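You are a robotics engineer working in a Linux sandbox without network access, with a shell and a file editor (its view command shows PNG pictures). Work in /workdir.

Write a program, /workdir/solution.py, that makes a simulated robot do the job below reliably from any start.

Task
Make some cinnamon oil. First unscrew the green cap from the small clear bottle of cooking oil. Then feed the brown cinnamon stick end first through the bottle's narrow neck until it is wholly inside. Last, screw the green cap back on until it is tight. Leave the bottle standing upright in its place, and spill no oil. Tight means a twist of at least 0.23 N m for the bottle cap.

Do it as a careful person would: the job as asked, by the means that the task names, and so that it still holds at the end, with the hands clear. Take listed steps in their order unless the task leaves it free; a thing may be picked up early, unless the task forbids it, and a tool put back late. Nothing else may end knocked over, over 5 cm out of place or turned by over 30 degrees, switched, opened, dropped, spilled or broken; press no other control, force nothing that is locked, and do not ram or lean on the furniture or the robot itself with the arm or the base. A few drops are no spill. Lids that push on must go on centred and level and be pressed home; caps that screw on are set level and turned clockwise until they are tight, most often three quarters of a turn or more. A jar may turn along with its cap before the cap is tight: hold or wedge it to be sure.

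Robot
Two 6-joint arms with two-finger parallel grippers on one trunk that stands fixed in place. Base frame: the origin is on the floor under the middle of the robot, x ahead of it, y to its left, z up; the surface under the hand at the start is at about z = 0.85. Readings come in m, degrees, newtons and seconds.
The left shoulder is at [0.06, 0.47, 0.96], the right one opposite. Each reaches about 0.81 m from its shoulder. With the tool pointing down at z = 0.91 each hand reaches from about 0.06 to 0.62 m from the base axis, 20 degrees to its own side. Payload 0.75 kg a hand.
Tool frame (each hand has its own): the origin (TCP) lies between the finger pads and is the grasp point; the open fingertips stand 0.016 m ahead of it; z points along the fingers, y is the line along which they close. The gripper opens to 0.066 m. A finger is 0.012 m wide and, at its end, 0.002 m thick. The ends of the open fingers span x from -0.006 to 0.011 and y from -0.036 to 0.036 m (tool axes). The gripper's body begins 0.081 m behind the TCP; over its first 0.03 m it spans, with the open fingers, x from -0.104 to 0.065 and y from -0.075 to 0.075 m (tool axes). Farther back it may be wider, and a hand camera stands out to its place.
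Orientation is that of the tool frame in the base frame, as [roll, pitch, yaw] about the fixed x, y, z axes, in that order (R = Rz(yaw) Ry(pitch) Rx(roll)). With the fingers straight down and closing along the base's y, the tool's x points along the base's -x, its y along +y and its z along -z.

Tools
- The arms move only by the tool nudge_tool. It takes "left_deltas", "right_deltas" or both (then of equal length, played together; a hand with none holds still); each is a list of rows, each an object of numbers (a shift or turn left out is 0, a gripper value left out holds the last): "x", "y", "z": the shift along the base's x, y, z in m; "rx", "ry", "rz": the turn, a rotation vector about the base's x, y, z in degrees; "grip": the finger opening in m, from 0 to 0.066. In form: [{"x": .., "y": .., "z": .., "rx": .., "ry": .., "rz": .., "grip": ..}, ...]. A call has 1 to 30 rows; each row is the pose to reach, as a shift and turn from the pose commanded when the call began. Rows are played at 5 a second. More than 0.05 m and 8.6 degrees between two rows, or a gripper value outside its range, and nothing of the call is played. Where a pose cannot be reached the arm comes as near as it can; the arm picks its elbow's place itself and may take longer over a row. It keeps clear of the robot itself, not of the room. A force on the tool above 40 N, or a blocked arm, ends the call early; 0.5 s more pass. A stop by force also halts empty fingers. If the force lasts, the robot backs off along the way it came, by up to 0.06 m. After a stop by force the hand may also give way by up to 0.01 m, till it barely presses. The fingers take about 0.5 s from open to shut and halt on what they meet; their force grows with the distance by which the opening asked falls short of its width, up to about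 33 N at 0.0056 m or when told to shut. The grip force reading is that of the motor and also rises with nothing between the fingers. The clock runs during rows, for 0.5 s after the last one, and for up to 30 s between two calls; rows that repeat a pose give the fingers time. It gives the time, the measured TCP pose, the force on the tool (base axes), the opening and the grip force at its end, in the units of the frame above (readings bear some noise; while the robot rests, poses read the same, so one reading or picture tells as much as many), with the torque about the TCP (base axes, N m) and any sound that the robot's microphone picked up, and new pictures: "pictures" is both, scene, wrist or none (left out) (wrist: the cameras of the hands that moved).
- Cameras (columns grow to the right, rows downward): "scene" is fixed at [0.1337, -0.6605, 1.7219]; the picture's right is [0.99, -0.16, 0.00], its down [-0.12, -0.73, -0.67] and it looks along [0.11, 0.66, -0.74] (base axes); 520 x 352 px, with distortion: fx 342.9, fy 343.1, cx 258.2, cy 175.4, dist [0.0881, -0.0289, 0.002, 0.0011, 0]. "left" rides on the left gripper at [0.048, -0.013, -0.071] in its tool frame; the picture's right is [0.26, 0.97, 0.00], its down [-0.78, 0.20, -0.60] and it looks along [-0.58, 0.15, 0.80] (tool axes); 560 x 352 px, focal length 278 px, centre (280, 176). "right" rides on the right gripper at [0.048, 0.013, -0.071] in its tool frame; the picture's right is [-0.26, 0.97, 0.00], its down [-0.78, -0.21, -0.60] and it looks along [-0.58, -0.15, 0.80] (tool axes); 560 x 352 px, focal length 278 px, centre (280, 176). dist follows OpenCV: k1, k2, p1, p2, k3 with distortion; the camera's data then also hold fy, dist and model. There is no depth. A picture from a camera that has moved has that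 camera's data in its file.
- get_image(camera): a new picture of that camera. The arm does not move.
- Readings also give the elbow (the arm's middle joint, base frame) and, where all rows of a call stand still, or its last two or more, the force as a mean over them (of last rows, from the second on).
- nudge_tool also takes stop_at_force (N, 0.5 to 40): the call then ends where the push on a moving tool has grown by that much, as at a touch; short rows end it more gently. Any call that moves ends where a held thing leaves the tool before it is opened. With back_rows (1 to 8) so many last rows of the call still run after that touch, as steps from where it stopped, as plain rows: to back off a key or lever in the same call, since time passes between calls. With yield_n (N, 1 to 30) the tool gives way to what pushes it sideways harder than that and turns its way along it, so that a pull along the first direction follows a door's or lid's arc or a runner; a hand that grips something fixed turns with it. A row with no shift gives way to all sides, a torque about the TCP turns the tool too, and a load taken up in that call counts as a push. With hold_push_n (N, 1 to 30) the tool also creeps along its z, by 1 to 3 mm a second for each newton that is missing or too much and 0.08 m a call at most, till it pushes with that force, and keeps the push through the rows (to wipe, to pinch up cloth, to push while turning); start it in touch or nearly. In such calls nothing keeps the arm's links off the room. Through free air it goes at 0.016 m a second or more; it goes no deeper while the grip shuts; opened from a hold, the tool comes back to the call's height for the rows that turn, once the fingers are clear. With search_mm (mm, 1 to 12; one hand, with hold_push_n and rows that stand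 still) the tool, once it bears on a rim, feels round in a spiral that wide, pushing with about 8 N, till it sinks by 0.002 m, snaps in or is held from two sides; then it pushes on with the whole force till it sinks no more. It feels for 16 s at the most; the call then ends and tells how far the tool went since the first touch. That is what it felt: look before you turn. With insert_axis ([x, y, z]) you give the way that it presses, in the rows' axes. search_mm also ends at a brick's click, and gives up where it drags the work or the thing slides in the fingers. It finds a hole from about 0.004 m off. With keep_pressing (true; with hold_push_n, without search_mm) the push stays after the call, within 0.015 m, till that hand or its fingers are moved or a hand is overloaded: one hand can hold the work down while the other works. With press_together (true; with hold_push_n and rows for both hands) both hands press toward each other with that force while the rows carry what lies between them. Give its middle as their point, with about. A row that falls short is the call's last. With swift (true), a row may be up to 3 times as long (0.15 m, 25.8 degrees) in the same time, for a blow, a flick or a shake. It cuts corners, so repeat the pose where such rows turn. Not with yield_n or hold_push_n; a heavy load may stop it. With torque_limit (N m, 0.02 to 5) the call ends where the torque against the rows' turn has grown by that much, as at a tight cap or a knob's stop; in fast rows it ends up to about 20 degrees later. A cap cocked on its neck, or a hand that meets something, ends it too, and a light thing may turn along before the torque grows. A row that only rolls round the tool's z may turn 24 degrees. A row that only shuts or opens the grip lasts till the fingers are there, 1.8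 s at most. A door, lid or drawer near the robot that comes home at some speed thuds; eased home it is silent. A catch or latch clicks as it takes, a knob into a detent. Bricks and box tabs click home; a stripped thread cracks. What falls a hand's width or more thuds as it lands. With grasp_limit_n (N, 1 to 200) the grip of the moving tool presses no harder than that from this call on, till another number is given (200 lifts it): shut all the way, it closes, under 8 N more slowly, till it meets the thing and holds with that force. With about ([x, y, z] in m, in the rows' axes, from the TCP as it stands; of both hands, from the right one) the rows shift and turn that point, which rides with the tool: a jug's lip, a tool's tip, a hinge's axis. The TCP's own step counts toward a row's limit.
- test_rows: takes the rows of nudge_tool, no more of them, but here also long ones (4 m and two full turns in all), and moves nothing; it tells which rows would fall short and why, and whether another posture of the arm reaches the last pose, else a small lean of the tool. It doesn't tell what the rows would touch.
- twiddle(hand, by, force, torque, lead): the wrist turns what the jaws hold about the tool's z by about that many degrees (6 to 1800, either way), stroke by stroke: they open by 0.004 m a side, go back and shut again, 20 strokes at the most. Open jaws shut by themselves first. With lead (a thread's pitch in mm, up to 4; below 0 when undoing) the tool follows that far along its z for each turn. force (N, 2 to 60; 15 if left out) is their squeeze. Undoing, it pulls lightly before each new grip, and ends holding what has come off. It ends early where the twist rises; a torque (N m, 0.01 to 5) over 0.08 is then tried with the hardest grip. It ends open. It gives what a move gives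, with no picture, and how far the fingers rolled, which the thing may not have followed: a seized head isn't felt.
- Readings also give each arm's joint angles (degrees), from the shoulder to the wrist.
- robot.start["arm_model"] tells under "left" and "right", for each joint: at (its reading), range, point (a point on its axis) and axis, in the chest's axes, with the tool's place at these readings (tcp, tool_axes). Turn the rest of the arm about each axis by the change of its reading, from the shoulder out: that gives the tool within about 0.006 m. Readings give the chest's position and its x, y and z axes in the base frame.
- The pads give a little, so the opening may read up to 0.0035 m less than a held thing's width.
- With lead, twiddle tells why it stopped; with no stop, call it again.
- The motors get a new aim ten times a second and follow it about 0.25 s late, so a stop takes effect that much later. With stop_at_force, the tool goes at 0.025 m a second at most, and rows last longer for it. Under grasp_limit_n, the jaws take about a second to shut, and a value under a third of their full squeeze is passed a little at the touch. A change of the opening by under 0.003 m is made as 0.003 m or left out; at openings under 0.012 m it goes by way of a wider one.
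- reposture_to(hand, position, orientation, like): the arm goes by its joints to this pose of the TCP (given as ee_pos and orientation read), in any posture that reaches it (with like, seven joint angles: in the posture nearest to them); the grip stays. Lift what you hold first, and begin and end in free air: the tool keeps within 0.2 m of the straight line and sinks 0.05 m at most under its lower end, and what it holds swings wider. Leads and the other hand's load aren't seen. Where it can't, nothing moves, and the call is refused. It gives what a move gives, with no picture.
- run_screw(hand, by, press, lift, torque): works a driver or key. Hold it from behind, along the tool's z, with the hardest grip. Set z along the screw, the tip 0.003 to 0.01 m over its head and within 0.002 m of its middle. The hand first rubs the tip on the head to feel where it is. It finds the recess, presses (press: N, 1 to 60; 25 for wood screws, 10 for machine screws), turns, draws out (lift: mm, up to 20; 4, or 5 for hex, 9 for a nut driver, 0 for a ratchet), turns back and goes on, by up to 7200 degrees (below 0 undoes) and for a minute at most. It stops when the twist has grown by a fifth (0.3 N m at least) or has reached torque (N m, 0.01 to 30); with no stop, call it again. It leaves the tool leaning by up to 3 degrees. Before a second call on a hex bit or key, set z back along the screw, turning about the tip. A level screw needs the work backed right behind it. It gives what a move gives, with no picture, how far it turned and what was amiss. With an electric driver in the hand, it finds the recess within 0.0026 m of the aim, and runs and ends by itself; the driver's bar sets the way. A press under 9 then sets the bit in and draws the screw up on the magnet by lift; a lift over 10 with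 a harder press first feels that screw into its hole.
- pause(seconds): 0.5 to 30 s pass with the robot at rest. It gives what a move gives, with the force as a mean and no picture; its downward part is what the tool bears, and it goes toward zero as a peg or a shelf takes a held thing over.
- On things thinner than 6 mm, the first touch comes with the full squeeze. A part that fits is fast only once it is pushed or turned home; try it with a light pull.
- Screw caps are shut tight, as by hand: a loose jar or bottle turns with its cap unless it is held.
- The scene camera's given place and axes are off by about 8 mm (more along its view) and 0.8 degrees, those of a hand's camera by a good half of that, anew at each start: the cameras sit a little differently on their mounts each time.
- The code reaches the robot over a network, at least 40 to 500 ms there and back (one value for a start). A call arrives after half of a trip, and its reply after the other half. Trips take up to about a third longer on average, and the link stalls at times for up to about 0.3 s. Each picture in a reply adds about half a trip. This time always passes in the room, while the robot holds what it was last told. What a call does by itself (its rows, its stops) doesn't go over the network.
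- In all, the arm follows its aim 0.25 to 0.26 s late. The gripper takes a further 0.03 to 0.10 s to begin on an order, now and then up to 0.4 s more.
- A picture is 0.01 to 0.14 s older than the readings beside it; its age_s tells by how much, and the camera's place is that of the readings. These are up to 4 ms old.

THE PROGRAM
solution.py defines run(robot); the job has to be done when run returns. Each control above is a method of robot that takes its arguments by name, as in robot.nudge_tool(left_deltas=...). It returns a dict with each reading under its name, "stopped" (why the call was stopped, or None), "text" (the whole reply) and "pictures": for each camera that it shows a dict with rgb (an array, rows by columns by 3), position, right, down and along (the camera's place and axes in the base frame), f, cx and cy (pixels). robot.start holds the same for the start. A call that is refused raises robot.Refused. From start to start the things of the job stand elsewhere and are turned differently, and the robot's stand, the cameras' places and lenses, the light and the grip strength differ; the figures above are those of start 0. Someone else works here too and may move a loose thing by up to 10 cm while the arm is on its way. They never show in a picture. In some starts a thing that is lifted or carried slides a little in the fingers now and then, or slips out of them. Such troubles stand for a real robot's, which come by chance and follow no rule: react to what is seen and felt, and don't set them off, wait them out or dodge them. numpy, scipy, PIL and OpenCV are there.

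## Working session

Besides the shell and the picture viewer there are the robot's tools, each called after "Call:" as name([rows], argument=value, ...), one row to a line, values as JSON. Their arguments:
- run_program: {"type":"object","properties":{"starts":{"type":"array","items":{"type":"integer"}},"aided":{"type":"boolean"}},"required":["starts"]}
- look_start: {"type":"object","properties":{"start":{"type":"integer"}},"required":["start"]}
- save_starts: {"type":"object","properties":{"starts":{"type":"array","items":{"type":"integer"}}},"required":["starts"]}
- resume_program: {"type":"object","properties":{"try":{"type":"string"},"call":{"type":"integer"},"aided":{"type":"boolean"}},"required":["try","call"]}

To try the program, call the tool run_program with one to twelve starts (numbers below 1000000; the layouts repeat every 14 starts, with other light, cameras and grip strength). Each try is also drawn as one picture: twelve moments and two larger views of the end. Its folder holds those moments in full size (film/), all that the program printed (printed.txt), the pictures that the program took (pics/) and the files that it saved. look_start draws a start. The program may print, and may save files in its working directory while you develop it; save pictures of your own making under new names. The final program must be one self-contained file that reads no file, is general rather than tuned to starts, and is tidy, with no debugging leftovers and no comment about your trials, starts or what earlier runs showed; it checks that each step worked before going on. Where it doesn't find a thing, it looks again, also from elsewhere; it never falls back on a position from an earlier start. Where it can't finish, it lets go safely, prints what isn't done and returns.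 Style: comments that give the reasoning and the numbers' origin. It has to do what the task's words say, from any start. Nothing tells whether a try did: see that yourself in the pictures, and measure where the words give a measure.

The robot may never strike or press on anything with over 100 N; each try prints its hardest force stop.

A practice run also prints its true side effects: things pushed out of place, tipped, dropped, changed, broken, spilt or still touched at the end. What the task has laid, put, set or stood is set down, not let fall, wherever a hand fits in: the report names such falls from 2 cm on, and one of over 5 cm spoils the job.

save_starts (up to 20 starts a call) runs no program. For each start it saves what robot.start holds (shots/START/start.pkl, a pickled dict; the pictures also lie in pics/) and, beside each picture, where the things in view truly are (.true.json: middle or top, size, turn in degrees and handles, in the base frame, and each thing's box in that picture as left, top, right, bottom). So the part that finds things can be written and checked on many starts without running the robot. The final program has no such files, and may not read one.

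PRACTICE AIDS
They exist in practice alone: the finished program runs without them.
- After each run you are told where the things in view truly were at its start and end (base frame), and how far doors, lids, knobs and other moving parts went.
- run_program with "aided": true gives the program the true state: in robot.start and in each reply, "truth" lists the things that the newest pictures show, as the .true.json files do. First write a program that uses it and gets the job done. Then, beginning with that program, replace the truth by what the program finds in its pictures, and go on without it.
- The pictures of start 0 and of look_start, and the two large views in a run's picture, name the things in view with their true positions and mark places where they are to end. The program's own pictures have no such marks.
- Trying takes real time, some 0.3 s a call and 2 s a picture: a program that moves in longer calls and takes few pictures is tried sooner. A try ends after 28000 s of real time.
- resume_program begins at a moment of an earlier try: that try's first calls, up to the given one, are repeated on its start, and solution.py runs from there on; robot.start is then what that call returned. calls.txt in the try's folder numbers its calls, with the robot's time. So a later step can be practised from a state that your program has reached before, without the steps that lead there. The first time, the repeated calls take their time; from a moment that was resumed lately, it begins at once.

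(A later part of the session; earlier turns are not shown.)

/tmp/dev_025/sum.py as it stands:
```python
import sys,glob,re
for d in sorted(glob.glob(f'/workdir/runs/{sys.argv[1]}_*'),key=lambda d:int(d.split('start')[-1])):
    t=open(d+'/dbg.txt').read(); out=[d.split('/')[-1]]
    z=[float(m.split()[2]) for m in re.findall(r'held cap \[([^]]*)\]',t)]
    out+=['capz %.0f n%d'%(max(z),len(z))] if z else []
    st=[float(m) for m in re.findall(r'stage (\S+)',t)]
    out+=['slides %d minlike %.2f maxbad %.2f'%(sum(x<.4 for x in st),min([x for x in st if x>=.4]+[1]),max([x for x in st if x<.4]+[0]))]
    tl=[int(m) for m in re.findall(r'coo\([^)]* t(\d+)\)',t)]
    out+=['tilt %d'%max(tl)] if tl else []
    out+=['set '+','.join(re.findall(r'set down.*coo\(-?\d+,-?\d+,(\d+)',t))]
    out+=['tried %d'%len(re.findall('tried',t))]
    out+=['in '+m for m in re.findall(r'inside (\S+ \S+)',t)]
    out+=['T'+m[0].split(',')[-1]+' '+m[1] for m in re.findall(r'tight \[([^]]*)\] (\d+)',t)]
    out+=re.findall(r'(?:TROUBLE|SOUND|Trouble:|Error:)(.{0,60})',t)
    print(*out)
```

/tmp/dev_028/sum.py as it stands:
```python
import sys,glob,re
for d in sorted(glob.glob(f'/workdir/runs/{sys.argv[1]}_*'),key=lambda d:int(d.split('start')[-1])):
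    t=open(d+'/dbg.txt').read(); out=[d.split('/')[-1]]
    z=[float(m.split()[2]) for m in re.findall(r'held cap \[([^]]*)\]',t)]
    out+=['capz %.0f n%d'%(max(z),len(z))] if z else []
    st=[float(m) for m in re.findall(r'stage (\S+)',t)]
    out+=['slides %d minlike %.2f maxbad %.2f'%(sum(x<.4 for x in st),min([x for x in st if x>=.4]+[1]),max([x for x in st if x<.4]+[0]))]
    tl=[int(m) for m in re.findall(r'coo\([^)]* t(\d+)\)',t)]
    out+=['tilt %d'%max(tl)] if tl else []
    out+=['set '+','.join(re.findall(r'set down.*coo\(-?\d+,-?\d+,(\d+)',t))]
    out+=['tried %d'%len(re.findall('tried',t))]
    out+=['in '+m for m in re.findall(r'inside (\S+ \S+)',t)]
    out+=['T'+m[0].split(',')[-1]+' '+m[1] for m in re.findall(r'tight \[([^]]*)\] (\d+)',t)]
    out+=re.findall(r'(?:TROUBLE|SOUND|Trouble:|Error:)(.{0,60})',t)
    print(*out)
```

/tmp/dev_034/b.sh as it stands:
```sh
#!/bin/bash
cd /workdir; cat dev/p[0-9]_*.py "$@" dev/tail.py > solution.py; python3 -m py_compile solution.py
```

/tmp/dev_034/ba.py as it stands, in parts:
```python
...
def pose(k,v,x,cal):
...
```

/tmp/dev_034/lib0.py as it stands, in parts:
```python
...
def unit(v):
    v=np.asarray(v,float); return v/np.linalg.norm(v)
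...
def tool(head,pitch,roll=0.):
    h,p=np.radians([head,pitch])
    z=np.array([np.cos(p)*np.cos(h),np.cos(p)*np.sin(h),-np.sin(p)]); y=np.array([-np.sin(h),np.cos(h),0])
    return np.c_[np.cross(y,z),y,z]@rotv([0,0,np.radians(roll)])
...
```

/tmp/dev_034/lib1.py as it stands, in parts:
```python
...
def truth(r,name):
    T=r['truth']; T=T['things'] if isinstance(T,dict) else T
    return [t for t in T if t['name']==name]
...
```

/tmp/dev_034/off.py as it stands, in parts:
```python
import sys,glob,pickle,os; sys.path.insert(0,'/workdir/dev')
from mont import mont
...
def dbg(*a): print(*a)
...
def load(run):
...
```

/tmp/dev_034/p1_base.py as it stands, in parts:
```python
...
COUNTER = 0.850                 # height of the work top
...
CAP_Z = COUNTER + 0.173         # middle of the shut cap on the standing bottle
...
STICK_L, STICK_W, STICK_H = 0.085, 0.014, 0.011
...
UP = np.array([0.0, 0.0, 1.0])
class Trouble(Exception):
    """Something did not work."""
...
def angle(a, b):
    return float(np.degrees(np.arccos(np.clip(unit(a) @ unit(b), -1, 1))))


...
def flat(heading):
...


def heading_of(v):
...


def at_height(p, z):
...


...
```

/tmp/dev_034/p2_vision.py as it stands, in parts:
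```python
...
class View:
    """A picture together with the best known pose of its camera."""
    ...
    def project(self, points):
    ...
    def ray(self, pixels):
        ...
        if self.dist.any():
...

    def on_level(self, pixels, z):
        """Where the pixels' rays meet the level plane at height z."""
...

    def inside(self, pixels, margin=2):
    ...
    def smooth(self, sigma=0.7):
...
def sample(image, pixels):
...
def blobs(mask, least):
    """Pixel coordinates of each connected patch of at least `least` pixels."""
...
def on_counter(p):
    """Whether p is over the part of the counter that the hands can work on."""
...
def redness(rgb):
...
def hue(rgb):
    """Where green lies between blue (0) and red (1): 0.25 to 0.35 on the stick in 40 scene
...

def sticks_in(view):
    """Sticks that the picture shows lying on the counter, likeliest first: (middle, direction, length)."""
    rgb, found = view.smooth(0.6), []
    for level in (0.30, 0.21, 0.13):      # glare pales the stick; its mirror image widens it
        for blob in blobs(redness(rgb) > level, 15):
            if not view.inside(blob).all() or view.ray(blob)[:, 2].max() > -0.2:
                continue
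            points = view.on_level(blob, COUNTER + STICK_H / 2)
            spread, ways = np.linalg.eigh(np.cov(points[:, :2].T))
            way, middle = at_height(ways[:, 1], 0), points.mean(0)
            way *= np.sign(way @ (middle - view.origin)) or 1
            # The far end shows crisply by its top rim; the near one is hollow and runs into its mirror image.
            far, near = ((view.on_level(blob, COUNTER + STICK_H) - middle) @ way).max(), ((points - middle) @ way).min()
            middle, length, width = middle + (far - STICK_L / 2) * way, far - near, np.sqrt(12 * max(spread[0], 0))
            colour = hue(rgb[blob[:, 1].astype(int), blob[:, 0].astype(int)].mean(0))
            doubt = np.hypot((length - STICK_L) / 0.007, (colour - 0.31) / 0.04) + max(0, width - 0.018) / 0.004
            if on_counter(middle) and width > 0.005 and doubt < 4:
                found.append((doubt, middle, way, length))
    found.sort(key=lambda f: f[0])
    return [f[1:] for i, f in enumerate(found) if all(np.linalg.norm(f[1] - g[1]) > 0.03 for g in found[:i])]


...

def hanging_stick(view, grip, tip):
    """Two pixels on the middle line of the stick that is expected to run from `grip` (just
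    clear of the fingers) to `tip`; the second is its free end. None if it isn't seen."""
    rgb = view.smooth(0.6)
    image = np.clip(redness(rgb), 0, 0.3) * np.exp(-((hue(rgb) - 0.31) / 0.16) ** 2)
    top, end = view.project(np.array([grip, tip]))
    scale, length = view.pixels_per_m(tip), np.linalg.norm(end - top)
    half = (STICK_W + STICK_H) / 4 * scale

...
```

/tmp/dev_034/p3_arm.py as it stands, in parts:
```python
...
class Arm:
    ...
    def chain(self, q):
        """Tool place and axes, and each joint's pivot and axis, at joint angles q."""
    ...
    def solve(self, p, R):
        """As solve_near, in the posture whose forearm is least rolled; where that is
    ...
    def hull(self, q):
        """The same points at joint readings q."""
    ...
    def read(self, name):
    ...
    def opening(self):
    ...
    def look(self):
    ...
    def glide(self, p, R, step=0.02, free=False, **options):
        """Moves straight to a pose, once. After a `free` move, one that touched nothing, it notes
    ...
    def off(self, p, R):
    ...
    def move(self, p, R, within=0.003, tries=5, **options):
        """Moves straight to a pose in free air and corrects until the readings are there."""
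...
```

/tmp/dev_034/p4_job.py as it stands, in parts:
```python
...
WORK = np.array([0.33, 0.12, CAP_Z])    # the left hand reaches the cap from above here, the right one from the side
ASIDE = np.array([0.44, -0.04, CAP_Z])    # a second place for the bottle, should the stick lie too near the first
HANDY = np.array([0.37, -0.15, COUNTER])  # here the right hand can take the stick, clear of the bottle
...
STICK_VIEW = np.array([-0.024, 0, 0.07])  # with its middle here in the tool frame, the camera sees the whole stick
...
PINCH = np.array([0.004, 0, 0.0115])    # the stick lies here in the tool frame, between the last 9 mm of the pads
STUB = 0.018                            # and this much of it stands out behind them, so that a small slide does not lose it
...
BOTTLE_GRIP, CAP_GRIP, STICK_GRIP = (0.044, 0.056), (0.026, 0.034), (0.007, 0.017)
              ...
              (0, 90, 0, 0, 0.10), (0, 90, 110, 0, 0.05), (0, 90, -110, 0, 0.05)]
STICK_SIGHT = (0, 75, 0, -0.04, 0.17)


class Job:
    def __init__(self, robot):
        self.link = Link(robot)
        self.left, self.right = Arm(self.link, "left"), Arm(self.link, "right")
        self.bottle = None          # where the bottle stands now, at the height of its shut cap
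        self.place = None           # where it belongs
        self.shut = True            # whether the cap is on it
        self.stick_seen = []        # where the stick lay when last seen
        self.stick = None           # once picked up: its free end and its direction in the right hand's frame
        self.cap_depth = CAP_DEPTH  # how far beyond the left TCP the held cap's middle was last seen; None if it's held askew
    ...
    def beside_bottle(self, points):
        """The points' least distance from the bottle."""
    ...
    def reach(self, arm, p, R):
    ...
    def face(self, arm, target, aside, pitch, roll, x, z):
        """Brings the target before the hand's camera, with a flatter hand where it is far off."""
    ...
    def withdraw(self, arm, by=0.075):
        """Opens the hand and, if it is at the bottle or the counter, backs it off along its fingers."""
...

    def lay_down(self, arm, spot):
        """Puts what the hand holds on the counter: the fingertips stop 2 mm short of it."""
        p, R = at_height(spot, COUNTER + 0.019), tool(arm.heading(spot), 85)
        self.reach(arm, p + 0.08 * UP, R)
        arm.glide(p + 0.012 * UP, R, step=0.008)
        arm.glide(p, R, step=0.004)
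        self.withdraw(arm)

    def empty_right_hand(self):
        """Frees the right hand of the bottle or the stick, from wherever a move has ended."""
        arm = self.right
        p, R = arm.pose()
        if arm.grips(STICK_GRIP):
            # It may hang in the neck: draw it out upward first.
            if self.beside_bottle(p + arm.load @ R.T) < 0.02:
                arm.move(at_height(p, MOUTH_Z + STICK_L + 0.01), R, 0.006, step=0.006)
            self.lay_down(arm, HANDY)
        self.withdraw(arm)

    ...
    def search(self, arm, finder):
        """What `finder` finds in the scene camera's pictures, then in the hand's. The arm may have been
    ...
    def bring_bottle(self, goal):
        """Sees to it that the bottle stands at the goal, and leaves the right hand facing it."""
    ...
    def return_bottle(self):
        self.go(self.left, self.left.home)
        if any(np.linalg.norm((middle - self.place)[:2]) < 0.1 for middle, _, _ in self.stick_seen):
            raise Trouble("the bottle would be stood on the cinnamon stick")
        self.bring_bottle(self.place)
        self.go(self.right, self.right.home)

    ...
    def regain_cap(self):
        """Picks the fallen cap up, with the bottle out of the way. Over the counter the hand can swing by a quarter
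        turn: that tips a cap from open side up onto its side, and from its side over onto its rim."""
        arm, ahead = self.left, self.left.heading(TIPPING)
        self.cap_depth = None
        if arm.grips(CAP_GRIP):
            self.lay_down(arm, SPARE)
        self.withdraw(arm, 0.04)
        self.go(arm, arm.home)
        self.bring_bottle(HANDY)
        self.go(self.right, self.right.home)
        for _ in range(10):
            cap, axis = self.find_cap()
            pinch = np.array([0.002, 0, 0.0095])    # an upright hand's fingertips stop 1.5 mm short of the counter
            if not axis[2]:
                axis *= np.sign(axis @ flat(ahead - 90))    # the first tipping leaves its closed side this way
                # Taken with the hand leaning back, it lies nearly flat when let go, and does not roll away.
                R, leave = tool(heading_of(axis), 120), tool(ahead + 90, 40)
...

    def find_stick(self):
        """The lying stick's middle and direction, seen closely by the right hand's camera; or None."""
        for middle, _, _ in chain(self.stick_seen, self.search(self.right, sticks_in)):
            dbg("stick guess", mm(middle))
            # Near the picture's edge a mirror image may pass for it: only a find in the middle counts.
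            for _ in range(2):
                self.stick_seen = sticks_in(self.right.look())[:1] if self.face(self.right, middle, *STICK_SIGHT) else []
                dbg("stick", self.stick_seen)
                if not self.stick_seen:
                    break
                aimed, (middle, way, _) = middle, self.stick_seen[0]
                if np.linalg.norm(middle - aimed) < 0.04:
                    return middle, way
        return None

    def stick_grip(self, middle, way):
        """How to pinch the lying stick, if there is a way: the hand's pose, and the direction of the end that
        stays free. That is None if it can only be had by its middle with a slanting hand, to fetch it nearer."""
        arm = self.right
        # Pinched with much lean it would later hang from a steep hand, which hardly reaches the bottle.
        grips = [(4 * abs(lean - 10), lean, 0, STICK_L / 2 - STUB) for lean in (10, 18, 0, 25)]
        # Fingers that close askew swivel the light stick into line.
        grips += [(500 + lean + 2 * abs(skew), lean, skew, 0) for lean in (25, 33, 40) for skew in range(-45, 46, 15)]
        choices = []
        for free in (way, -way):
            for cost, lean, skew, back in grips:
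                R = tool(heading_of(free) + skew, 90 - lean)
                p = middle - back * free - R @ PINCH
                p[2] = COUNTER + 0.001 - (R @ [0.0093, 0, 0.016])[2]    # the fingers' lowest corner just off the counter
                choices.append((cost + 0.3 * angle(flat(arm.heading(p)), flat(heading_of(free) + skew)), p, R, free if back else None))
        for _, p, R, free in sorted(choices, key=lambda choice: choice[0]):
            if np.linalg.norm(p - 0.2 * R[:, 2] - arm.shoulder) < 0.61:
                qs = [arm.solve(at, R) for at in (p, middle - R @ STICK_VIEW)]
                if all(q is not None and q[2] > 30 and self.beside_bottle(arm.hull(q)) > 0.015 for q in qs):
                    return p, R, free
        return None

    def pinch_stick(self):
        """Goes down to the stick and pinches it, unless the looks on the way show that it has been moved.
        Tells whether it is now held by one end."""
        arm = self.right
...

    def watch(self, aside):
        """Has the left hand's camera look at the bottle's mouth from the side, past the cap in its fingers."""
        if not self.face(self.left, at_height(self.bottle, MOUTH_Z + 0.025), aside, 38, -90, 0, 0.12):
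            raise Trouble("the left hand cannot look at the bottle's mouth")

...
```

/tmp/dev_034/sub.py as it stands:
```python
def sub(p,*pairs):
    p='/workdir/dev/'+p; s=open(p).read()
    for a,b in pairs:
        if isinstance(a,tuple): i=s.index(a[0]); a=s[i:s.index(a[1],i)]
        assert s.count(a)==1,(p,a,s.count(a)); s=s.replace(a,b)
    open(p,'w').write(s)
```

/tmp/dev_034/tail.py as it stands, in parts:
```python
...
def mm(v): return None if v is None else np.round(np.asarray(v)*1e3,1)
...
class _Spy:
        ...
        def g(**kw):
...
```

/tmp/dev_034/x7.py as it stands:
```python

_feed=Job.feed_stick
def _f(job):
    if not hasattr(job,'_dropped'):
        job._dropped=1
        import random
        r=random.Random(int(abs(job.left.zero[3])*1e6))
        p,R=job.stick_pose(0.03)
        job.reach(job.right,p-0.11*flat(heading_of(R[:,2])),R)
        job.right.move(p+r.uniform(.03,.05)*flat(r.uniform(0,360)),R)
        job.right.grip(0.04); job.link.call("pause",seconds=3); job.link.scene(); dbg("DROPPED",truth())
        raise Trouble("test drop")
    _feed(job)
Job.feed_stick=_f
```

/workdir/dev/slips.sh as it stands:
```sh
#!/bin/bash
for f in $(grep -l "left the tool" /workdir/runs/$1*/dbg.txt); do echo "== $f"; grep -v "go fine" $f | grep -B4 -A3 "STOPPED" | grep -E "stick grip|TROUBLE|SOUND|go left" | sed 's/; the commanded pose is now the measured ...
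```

```bash
cd /workdir && python3 dev/sum.py 034 | cut -c1-150; dev/slips.sh 034; echo; sed -n '/===== feed_stick/,/===== screw_on/p' runs/034_start62/dbg.txt | grep -E "stick|lies|TROUBLE|down|SOUND|in |deep" | sed 's/bot(.*//; s/array//g; s/np.float64//g' | cut -c1-190 | head -32
```

```text
034_start7 capz 12 n12 slides 0 minlike 0.76 maxbad 0.00 tilt 1 set 939,939 tried 3 in 0.25 0.0 T 0.81 273
034_start12 capz 8 n4 slides 0 minlike 0.87 maxbad 0.00 tilt 1 set 939,939 tried 1 in 0.25 0.0 T 0.75 273
034_start30 capz 7 n7 slides 4 minlike 0.82 maxbad 0.13 tilt 5 set 940,939,940,939,939,939 tried 1 in 0.18 0.0 T 0.91 273
034_start35 capz 12 n9 slides 1 minlike 0.78 maxbad 0.12 tilt 3 set 939,940,939 tried 2 in 0.0 0.0 in 0.26 0.0 T 0.54 284  stopped in row 10 (right ha
034_start57 capz 12 n15 slides 2 minlike 0.80 maxbad 0.05 tilt 2 set 939,939,939,939 tried 3 in 0.35 0.0 T 0.82 273
034_start62 capz 8 n41 slides 2 minlike 0.64 maxbad 0.19 tilt 1 set 939,939,939,939,939,939 tried 6 in 0.0 0.0 in 0.0 0.0 in 0.0 0.0 in 0.0 0.0 T 0.75
034_start63 capz 9 n8 slides 1 minlike 0.82 maxbad 0.09 tilt 1 set 939,939,939 tried 1 in 0.22 0.0 T 0.78 273
034_start64 capz 12 n4 slides 1 minlike 0.78 maxbad 0.14 tilt 1 set 939,939,939 tried 1 in 0.31 0.0 T 0.72 273
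034_start65 capz 11 n27 slides 0 minlike 0.86 maxbad 0.00 tilt 1 set 939,939 tried 2 in 0.34 0.0 T 0.77 273  the open neck is not seen under the cap c
034_start66 capz 5 n12 slides 0 minlike 0.70 maxbad 0.00 tilt 1 set 939,939 tried 2 in 0.19 0.0 T 0.62 288
034_start67 capz 7 n4 slides 0 minlike 0.75 maxbad 0.00 tilt 1 set 939,939 tried 1 in 0.18 0.0 T 0.87 273
034_start68 capz 7 n6 slides 0 minlike 0.83 maxbad 0.00 tilt 1 set 939,939 tried 1 in 0.28 0.0 T 0.83 287
== /workdir/runs/034_start35/dbg.txt
[196 161s] stick grip 0.0135 13.4 coo(321,132,939 y-87 t0) cin(464,-282,856 y-10 t1) 
[197 164s] TROUBLE stopped in row 10 (right hand):  coo(321,132,939 y-87 t0) cin(457,-283,856 y-14 t0) 
[197 164s] go left [  0. -19.  91.  -0. 109.   0.] 1 room 0.027
== /workdir/runs/034_start62/dbg.txt
[242 223s] go left [ 27. -20. 113.  43.  58.  24.] 1 room 0.027
[244 227s] SOUND heard: thud
[244 227s] TROUBLE stopped in row 4 (right hand):  coo(342,114,939 y170 t0) cin(465,82,856 y-7 t123) 
[244 227s] go left [ -0. -19.  91.   0. 109.  -0.] 1 room 0.027

[241 220s] ===== feed_stick call 114
[244 227s] STOPPED nudge_tool stopped in row 4 (right hand): the held thing left the tool; the commanded pose is now the measured one
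[244 227s] SOUND heard: thud
[244 227s] TROUBLE stopped in row 4 (right hand): the held thing left the tool; the commanded pose is now the measured one coo(342,114,939 y170 t0) cin(465,82,856 y-7 t123) 
[260 244s] stick guess [472.5 104.5 855.5]
[266 252s] stick [(([0.4543, 0.0946, 0.8555]), ([ 0.9967, -0.0814, -0.    ]), 0.08418976981346034)]
[323 300s] set down [440.5 -39.  934.3] 0.0496 coo(446,-49,939 y153 t0) cin(465,82,856 y-7 t123) 
[338 313s] TROUBLE the cinnamon stick was not found within reach coo(447,-49,939 y153 t0) cin(465,82,856 y-7 t123) 
[348 321s] stick guess [454.3  94.6 855.5]
[353 325s] stick []
[354 325s] stick guess [472.5 104.4 855.5]
[354 325s] stick []
[354 325s] stick guess [402.4 -40.  855.5]
[359 331s] stick []
[364 334s] stick guess [472.5 104.5 855.5]
[364 334s] stick []
[368 337s] stick guess [450.5  95.6 855.5]
[372 341s] stick []
[373 341s] stick guess [472.5 104.5 855.5]
[373 341s] stick []
[378 346s] stick guess [472.5 104.5 855.5]
[378 346s] stick []
[382 349s] stick guess [452.6  93.8 855.5]
[387 355s] stick []
[388 355s] stick guess [472.5 104.6 855.5]
[388 355s] stick []
[394 361s] stick guess [472.5 104.4 855.5]
[394 361s] stick []
[399 365s] stick guess [472.5 104.5 855.5]
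[399 365s] stick []
[406 373s] TROUBLE the cinnamon stick was not found within reach coo(447,-49,939 y153 t0) cin(465,82,856 y-7 t123) 
[411 376s] stick guess [472.5 104.5 855.5]
```

```bash
cd /workdir/dev && python3 - <<'E'
import sys; sys.path.insert(0,'/workdir/dev')
from sub import sub
sub('p2_vision.py',
(("def sticks_in(view):","def hanging_stick("),
'''def stick_at(view, middle, way):
    """Whether most of the stick's expected middle line is brown, give or take half its width."""
    line = middle + np.linspace(-0.035, 0.035, 15)[:, None, None] * way
    pixels = view.project(line + np.linspace(-0.5, 0.5, 5)[:, None] * STICK_W * unit(np.cross(middle - view.origin, way)))
    return np.mean(sample(redness(view.smooth()), pixels).max(1) > 0.13) > 0.7


def sticks_in(view):
    """Sticks that the picture may show on the counter, likeliest first: (middle, direction)."""
    rgb, found = view.smooth(0.6), []
    for level in (0.30, 0.21, 0.13):      # glare pales the stick; its mirror image widens it
        for blob in blobs(redness(rgb) > level, 15):
            if not view.inside(blob).all() or view.ray(blob)[:, 2].max() > -0.2:
                continue
            points = view.on_level(blob, COUNTER + STICK_H / 2)
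            spread, ways = np.linalg.eigh(np.cov(points[:, :2].T))
            way, middle, width = at_height(ways[:, 1], 0), points.mean(0), np.sqrt(12 * max(spread[0], 0))
            way *= np.sign(way @ (middle - view.origin)) or 1
            off_colour = abs(hue(rgb[blob[:, 1].astype(int), blob[:, 0].astype(int)].mean(0)) - 0.31) / 0.04
            if not 0.005 < width < 0.034 or off_colour > 4:
                continue
            # The far end shows crisply by its top rim; the near one is hollow and runs into its mirror image.
            far, near = ((view.on_level(blob, COUNTER + STICK_H) - middle) @ way).max(), ((points - middle) @ way).min()
            doubt = np.hypot((far - near - STICK_L) / 0.007, off_colour) + max(0, width - 0.018) / 0.004
            if doubt < 4:
                found.append((doubt, middle + (far - STICK_L / 2) * way, way))
            # One that stands on end looks like one that points away from the camera: the far end is its top.
            top = view.on_level(blob, COUNTER + STICK_L)
            middle = top[top @ way > (top @ way).max() - STICK_W].mean(0) - STICK_L / 2 * UP
            if stick_at(view, middle, UP):
                found.append((4 + off_colour, middle, UP))
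    found = [f[1:] for f in sorted(found, key=lambda f: f[0]) if on_counter(f[1])]
    return [f for i, f in enumerate(found) if all(np.linalg.norm(f[0] - g[0]) > 0.03 for g in found[:i])]


def confirmed(stick, view):
    """The stick's middle and direction, bettered by a second picture; None if that doesn't show it there.
    Glare on an end shifts a find by up to 10 mm along the stick."""
    for middle, way in sticks_in(view):
        if np.linalg.norm(middle - stick[0]) < 0.015 and abs(way @ stick[1]) > 0.98:
            return (middle + stick[0]) / 2, way
    return None


'''))
sub('p4_job.py',
(("ASIDE = np.array","SPARE = "),
'''ASIDE = np.array([0.45, -0.15, CAP_Z])    # a second place for the bottle, should it be in a hand's way at the first
HANDY = np.array([0.33, -0.06, COUNTER])  # here the right hand can take the stick, clear of both
'''),
("self.bring_bottle(HANDY)","self.bring_bottle(ASIDE)"),
("""STICK_SIGHT = (0, 75, 0, -0.04, 0.17)
""","""STICK_VIEWS = [(aside, 75, 0, -0.04, 0.17) for aside in (0, 25, -25, 0)]
"""),
("for middle, _, _ in self.stick_seen):","for middle, _ in self.stick_seen):"),
(("    def find_stick(self):","    def watch("),
'''    def find_stick(self):
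        """The stick's middle and direction, or None. The right hand's camera has to see it alike from two
        sides: that sorts out mirror images, and tells whether it lies or stands on end."""
        guesses, self.stick_seen = chain(self.stick_seen, self.search(self.right, sticks_in)), []
        for guess, _ in guesses:
            dbg("stick guess", mm(guess))
            seen = []
            for place in STICK_VIEWS:
                if self.face(self.right, guess, *place):
                    view = self.right.look()
                    self.stick_seen = [stick for stick in (confirmed(stick, view) for stick in seen) if stick]
                    seen = sticks_in(view)
                    dbg("stick", [(mm(m), w.round(2)) for m, w in seen], len(self.stick_seen))
                    if self.stick_seen:
                        return self.stick_seen[0]
                    if not seen:
                        break
                    guess = seen[0][0]
        return None

    def stick_grips(self, middle, way):
        """Ways to pinch the stick: their cost, the hand's pose, how far it leans from square to the stick, and
        the direction of the end that stays free; that is None for a grip by the middle, to fetch it nearer."""
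        heading = self.right.heading(middle)
        if way[2]:
            for aside in (0, 20, -20, 40, -40):
                R = tool(heading + aside, 25, 180)      # any flatter, the hand's body would meet the counter
                yield abs(aside), middle + (STICK_L / 2 - STUB) * UP - R @ PINCH, R, 25, -UP
            return
        # Pinched with much lean it would later hang from a steep hand, which hardly reaches the bottle.
        grips = [(4 * abs(lean - 10), lean, 0, STICK_L / 2 - STUB) for lean in (10, 18, 0, 25)]
        # Fingers that close askew swivel the light stick into line.
        grips += [(500 + lean + 2 * abs(skew), lean, skew, 0) for lean in (25, 36, 48) for skew in range(-45, 46, 15)]
        for free in (way, -way):
            for cost, lean, skew, back in grips:
                R = tool(heading_of(free) + skew, 90 - lean)
                p = at_height(middle - back * free - R @ PINCH, grazing(R))
                yield cost + 0.3 * angle(flat(heading), flat(heading_of(free) + skew)), p, R, lean, free if back else None

    def stick_grip(self, middle, way):
        """The best of those that the arm can reach, clear of the bottle; or None."""
        arm = self.right
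        for _, p, R, lean, free in sorted(self.stick_grips(middle, way), key=lambda grip: grip[0]):
            if np.linalg.norm(p - 0.2 * R[:, 2] - arm.shoulder) < 0.61:     # a quick test: the wrist's reach
                qs = [arm.solve(at, R) for at in (p, middle - R @ STICK_VIEW)]
                if all(q is not None and q[2] > 30 and self.beside_bottle(arm.hull(q)) > 0.015 for q in qs):
                    return p, R, lean, free
        return None

    def pinch_stick(self):
        """Goes down to the stick and pinches it, unless the last look shows that it has been moved.
        Tells whether it is now held by one end."""
        arm = self.right
        found = self.find_stick()
        grip = found and self.stick_grip(*found)
        if not grip:
            # The bottle may be hiding it, or leave the hand no room beside it.
            near = found[0] if found else WORK
            self.bring_bottle(max((WORK, ASIDE), key=lambda spot: np.linalg.norm(spot - near)))
            raise Trouble("the cinnamon stick was not found within reach")
        (middle, way), (p, R, lean, free) = found, grip
        self.reach(arm, middle - R @ STICK_VIEW, R)
        shift = (confirmed(found, arm.look()) or found)[0] - middle
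        dbg("stick close", mm(shift), lean, free, truth())
        p, middle = p + shift, middle + shift
        arm.move(p - 0.02 * R[:, 2], R, 0.002, grip=0.05, step=0.01)
        if not stick_at(arm.look(), middle, way):
            dbg("stick gone")
            return False
        for _ in range(2):
            arm.glide(p, R, step=0.005)
        dbg("down", mm(arm.pose()[0] - p), arm.read("force"))
        arm.grip(0.0, 15)       # half the full squeeze: rolled bark is brittle
        p, R = arm.pose()
        dbg("stick grip", arm.opening(), arm.read("gripper_force"), truth())
        if not arm.grips(STICK_GRIP):
            return False
        self.stick_seen = []
        if free is not None:
            self.stick = R.T @ (middle + STICK_L / 2 * free - p), R.T @ free
            arm.load = self.stick[0] - np.outer([0, 0.03], self.stick[1])
        arm.move(p + 0.04 * UP, R, 0.005, step=0.008)
        dbg("stick up", arm.opening(), free, truth())
        if free is None:
            self.lay_down(arm, HANDY, 90 - lean)
            self.stick_seen = [(HANDY, way)]
        return free is not None

'''),
(("    def lay_down(self, arm, spot):","    def empty_right_hand"),
'''    def lay_down(self, arm, spot, pitch=85):
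        """Puts what the hand holds on the counter, with the fingers pointing away from the shoulder."""
        R = tool(arm.heading(spot), pitch)
        p = at_height(spot, grazing(R) + 0.001)
        self.reach(arm, p + 0.05 * UP, R)
        arm.move(p + 0.012 * UP, R, step=0.008)
        arm.glide(p, R, step=0.004)
        self.withdraw(arm, 0.05)

'''),
("class Job:\n",'''def grazing(R):
    """The TCP's height at which the fingers' lowest corner is 1 mm off the counter."""
    return COUNTER + 0.001 - (R @ [0.0093, 0, 0.016])[2]


class Job:
'''))
E
cd /workdir; dev/b.sh dev/x7.py; cat > /tmp/t6.py <<'E'
import sys; sys.path.insert(0,'/workdir/dev')
exec(open('/workdir/dev/off.py').read().split("if __name__")[0])
for run,ks in (('031_start45',(219,232)),('032_start48',(275,289,293,376,380,381,385)),('031_start39',(312,316))):
    L,V=load(run)
    for i in ks:
        k=max(k for k in V if k<=i); v=V[k]; print(run,k,v.name,[((m*1e3).round(),w.round(2)) for m,w in sticks_in(v)])
import json
n=0
for s in range(40):
    st=pickle.load(open(f'/workdir/shots/{s}/start.pkl','rb')); r=sticks_in(View(st['pictures']['scene']))
    print(s,''.join('S' if w[2] else 'L' for m,w in r),end='; ')
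E
python3 /tmp/t6.py
```

```text
031_start45 218 scene [(array([328.,  63., 856.]), array([ 0.69, -0.72, -0.  ])), (array([298.,  96., 892.]), array([0., 0., 1.])), (array([340., 128., 892.]), array([0., 0., 1.])), (array([ 587., -111.,  892.]), array([0., 0., 1.])), (array([ 699., -257.,  892.]), array([0., 0., 1.]))]
031_start45 230 right [(array([318., 139., 856.]), array([0.33, 0.95, 0.  ])), (array([301.,  83., 893.]), array([0., 0., 1.])), (array([330., 135., 893.]), array([0., 0., 1.]))]
032_start48 275 scene [(array([537., 245., 892.]), array([0., 0., 1.])), (array([691., -55., 892.]), array([0., 0., 1.]))]
032_start48 289 scene [(array([304., 180., 856.]), array([0.14, 0.99, 0.  ])), (array([301., 145., 893.]), array([0., 0., 1.])), (array([537., 245., 892.]), array([0., 0., 1.])), (array([687., -56., 892.]), array([0., 0., 1.]))]
032_start48 291 right [(array([314., 178., 856.]), array([0.49, 0.87, 0.  ])), (array([534., 314., 856.]), array([ 0.82,  0.58, -0.  ])), (array([634., 255., 856.]), array([ 0.93,  0.36, -0.  ])), (array([288., 130., 893.]), array([0., 0., 1.])), (array([331., 115., 893.]), array([0., 0., 1.]))]
032_start48 374 right [(array([310., 179., 856.]), array([0.43, 0.9 , 0.  ])), (array([288., 130., 893.]), array([0., 0., 1.])), (array([564., 388., 892.]), array([0., 0., 1.]))]
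032_start48 378 right [(array([288., 129., 893.]), array([0., 0., 1.])), (array([252.,  81., 892.]), array([0., 0., 1.]))]
032_start48 381 scene [(array([300., 148., 856.]), array([0.12, 0.99, 0.  ])), (array([296., 116., 893.]), array([0., 0., 1.])), (array([537., 245., 892.]), array([0., 0., 1.])), (array([694., -55., 893.]), array([0., 0., 1.]))]
032_start48 383 right [(array([306., 168., 856.]), array([0.45, 0.89, 0.  ])), (array([288., 129., 893.]), array([0., 0., 1.]))]
031_start39 312 scene [(array([ 675., -260.,  893.]), array([0., 0., 1.]))]
031_start39 314 right [(array([ 597., -288.,  856.]), array([-0.01, -1.  , -0.  ]))]
0 LS; 1 LSSS; 2 LS; 3 LSS; 4 L; 5 LSS; 6 L; 7 LS; 8 LSS; 9 LSSSS; 10 L; 11 L; 12 LSSSS; 13 L; 14 L; 15 LSS; 16 L; 17 LS; 18 LS; 19 LSSS; 20 LSS; 21 LS; 22 L; 23 LSS; 24 LS; 25 L; 26 LS; 27 LS; 28 LSS; 29 L; 30 LS; 31 L; 32 LSS; 33 LSS; 34 LS; 35 L; 36 LS; 37 LSS; 38 LSSS; 39 LS; 
```

```bash
cd /workdir/dev; ls; wc -l p*.py tail.py; cat b.sh; cat p1_base.py
```

```text
b.sh
ba.py
capfit.py
d.sh
e1.py
e2.py
e3.py
fing.py
fr.py
fr2.py
lib0.py
lib1.py
m.png
mont.py
off.py
ov.py
p1_base.py
p2_vision.py
p3_arm.py
p4_job.py
r.sh
res.py
show.py
slide.py
slips.sh
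sub.py
sum.py
t1.py
t2.py
t3.py
t4.py
t5.py
t6.py
t7.py
t8.py
t9.py
tail.py
x1.py
x2.py
x3.py
x4.py
x5.py
x6.py
x7.py
x8.py
   85 p1_base.py
  442 p2_vision.py
  287 p3_arm.py
  741 p4_job.py
   47 tail.py
 1602 total
#!/bin/bash
cd /workdir; cat dev/p[0-9]_*.py "$@" dev/tail.py > solution.py; python3 -m py_compile solution.py
import warnings
from contextlib import suppress
from itertools import chain

import cv2
import numpy as np
from scipy.ndimage import map_coordinates
from scipy.optimize import least_squares
from scipy.spatial.distance import cdist
from scipy.spatial.transform import Rotation

# Sizes of the things (m), measured in calibrated close views.
COUNTER = 0.850                 # height of the work top
STAND = 0.833                   # and of the robot's stand, which adjoins it
BOTTLE_R = 0.027
CAP_R, CAP_H = 0.0157, 0.016
CAP_Z = COUNTER + 0.173         # middle of the shut cap on the standing bottle
MOUTH_Z = COUNTER + 0.178
PITCH = 0.0044                  # the cap rises 3.3 mm over the three quarter turn of its thread
RING_R, RING_Z = 0.0144, COUNTER + 0.1615       # middle line of the tamper ring
STICK_L, STICK_W, STICK_H = 0.085, 0.014, 0.011
OPEN = 0.066
UP = np.array([0.0, 0.0, 1.0])


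class Trouble(Exception):
    """Something did not work."""


class Refusal(Trouble):
    """The robot would not make a move."""


# ---------------------------------------------------------------- geometry

def unit(v):
    v = np.asarray(v, float)
    return v / np.linalg.norm(v, axis=-1, keepdims=True)


def turn(vector):
    """Rotation matrix of a rotation vector in degrees."""
    return Rotation.from_rotvec(np.asarray(vector, float), degrees=True).as_matrix()


def turn_of(R):
    """Rotation vector, in degrees, of a rotation matrix."""
    return Rotation.from_matrix(R).as_rotvec(degrees=True)


def angle(a, b):
    return float(np.degrees(np.arccos(np.clip(unit(a) @ unit(b), -1, 1))))


def swing(a, b):
    """The smallest rotation that takes direction a to direction b."""
    axis = np.cross(unit(a), unit(b))
    return turn(axis / max(np.linalg.norm(axis), 1e-9) * angle(a, b))


def flat(heading):
    return np.array([np.cos(np.radians(heading)), np.sin(np.radians(heading)), 0.0])


def heading_of(v):
    return float(np.degrees(np.arctan2(v[1], v[0])))


def at_height(p, z):
    return np.array([p[0], p[1], z])


def tool(heading, pitch, roll=0.0):
    """Tool axes: fingers along `heading`, `pitch` degrees below level. At roll 0
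    they close level and the camera hangs below (or behind) them."""
    z = flat(heading) * np.cos(np.radians(pitch)) - UP * np.sin(np.radians(pitch))
    y = flat(heading + 90)
    return np.column_stack([np.cross(y, z), y, z]) @ turn([0, 0, roll])


def across(axis):
    """Two unit vectors square to `axis` and to each other."""
    a = unit(np.cross(axis, np.eye(3)[np.argmin(np.abs(axis))]))
    return np.array([a, np.cross(axis, a)])
```

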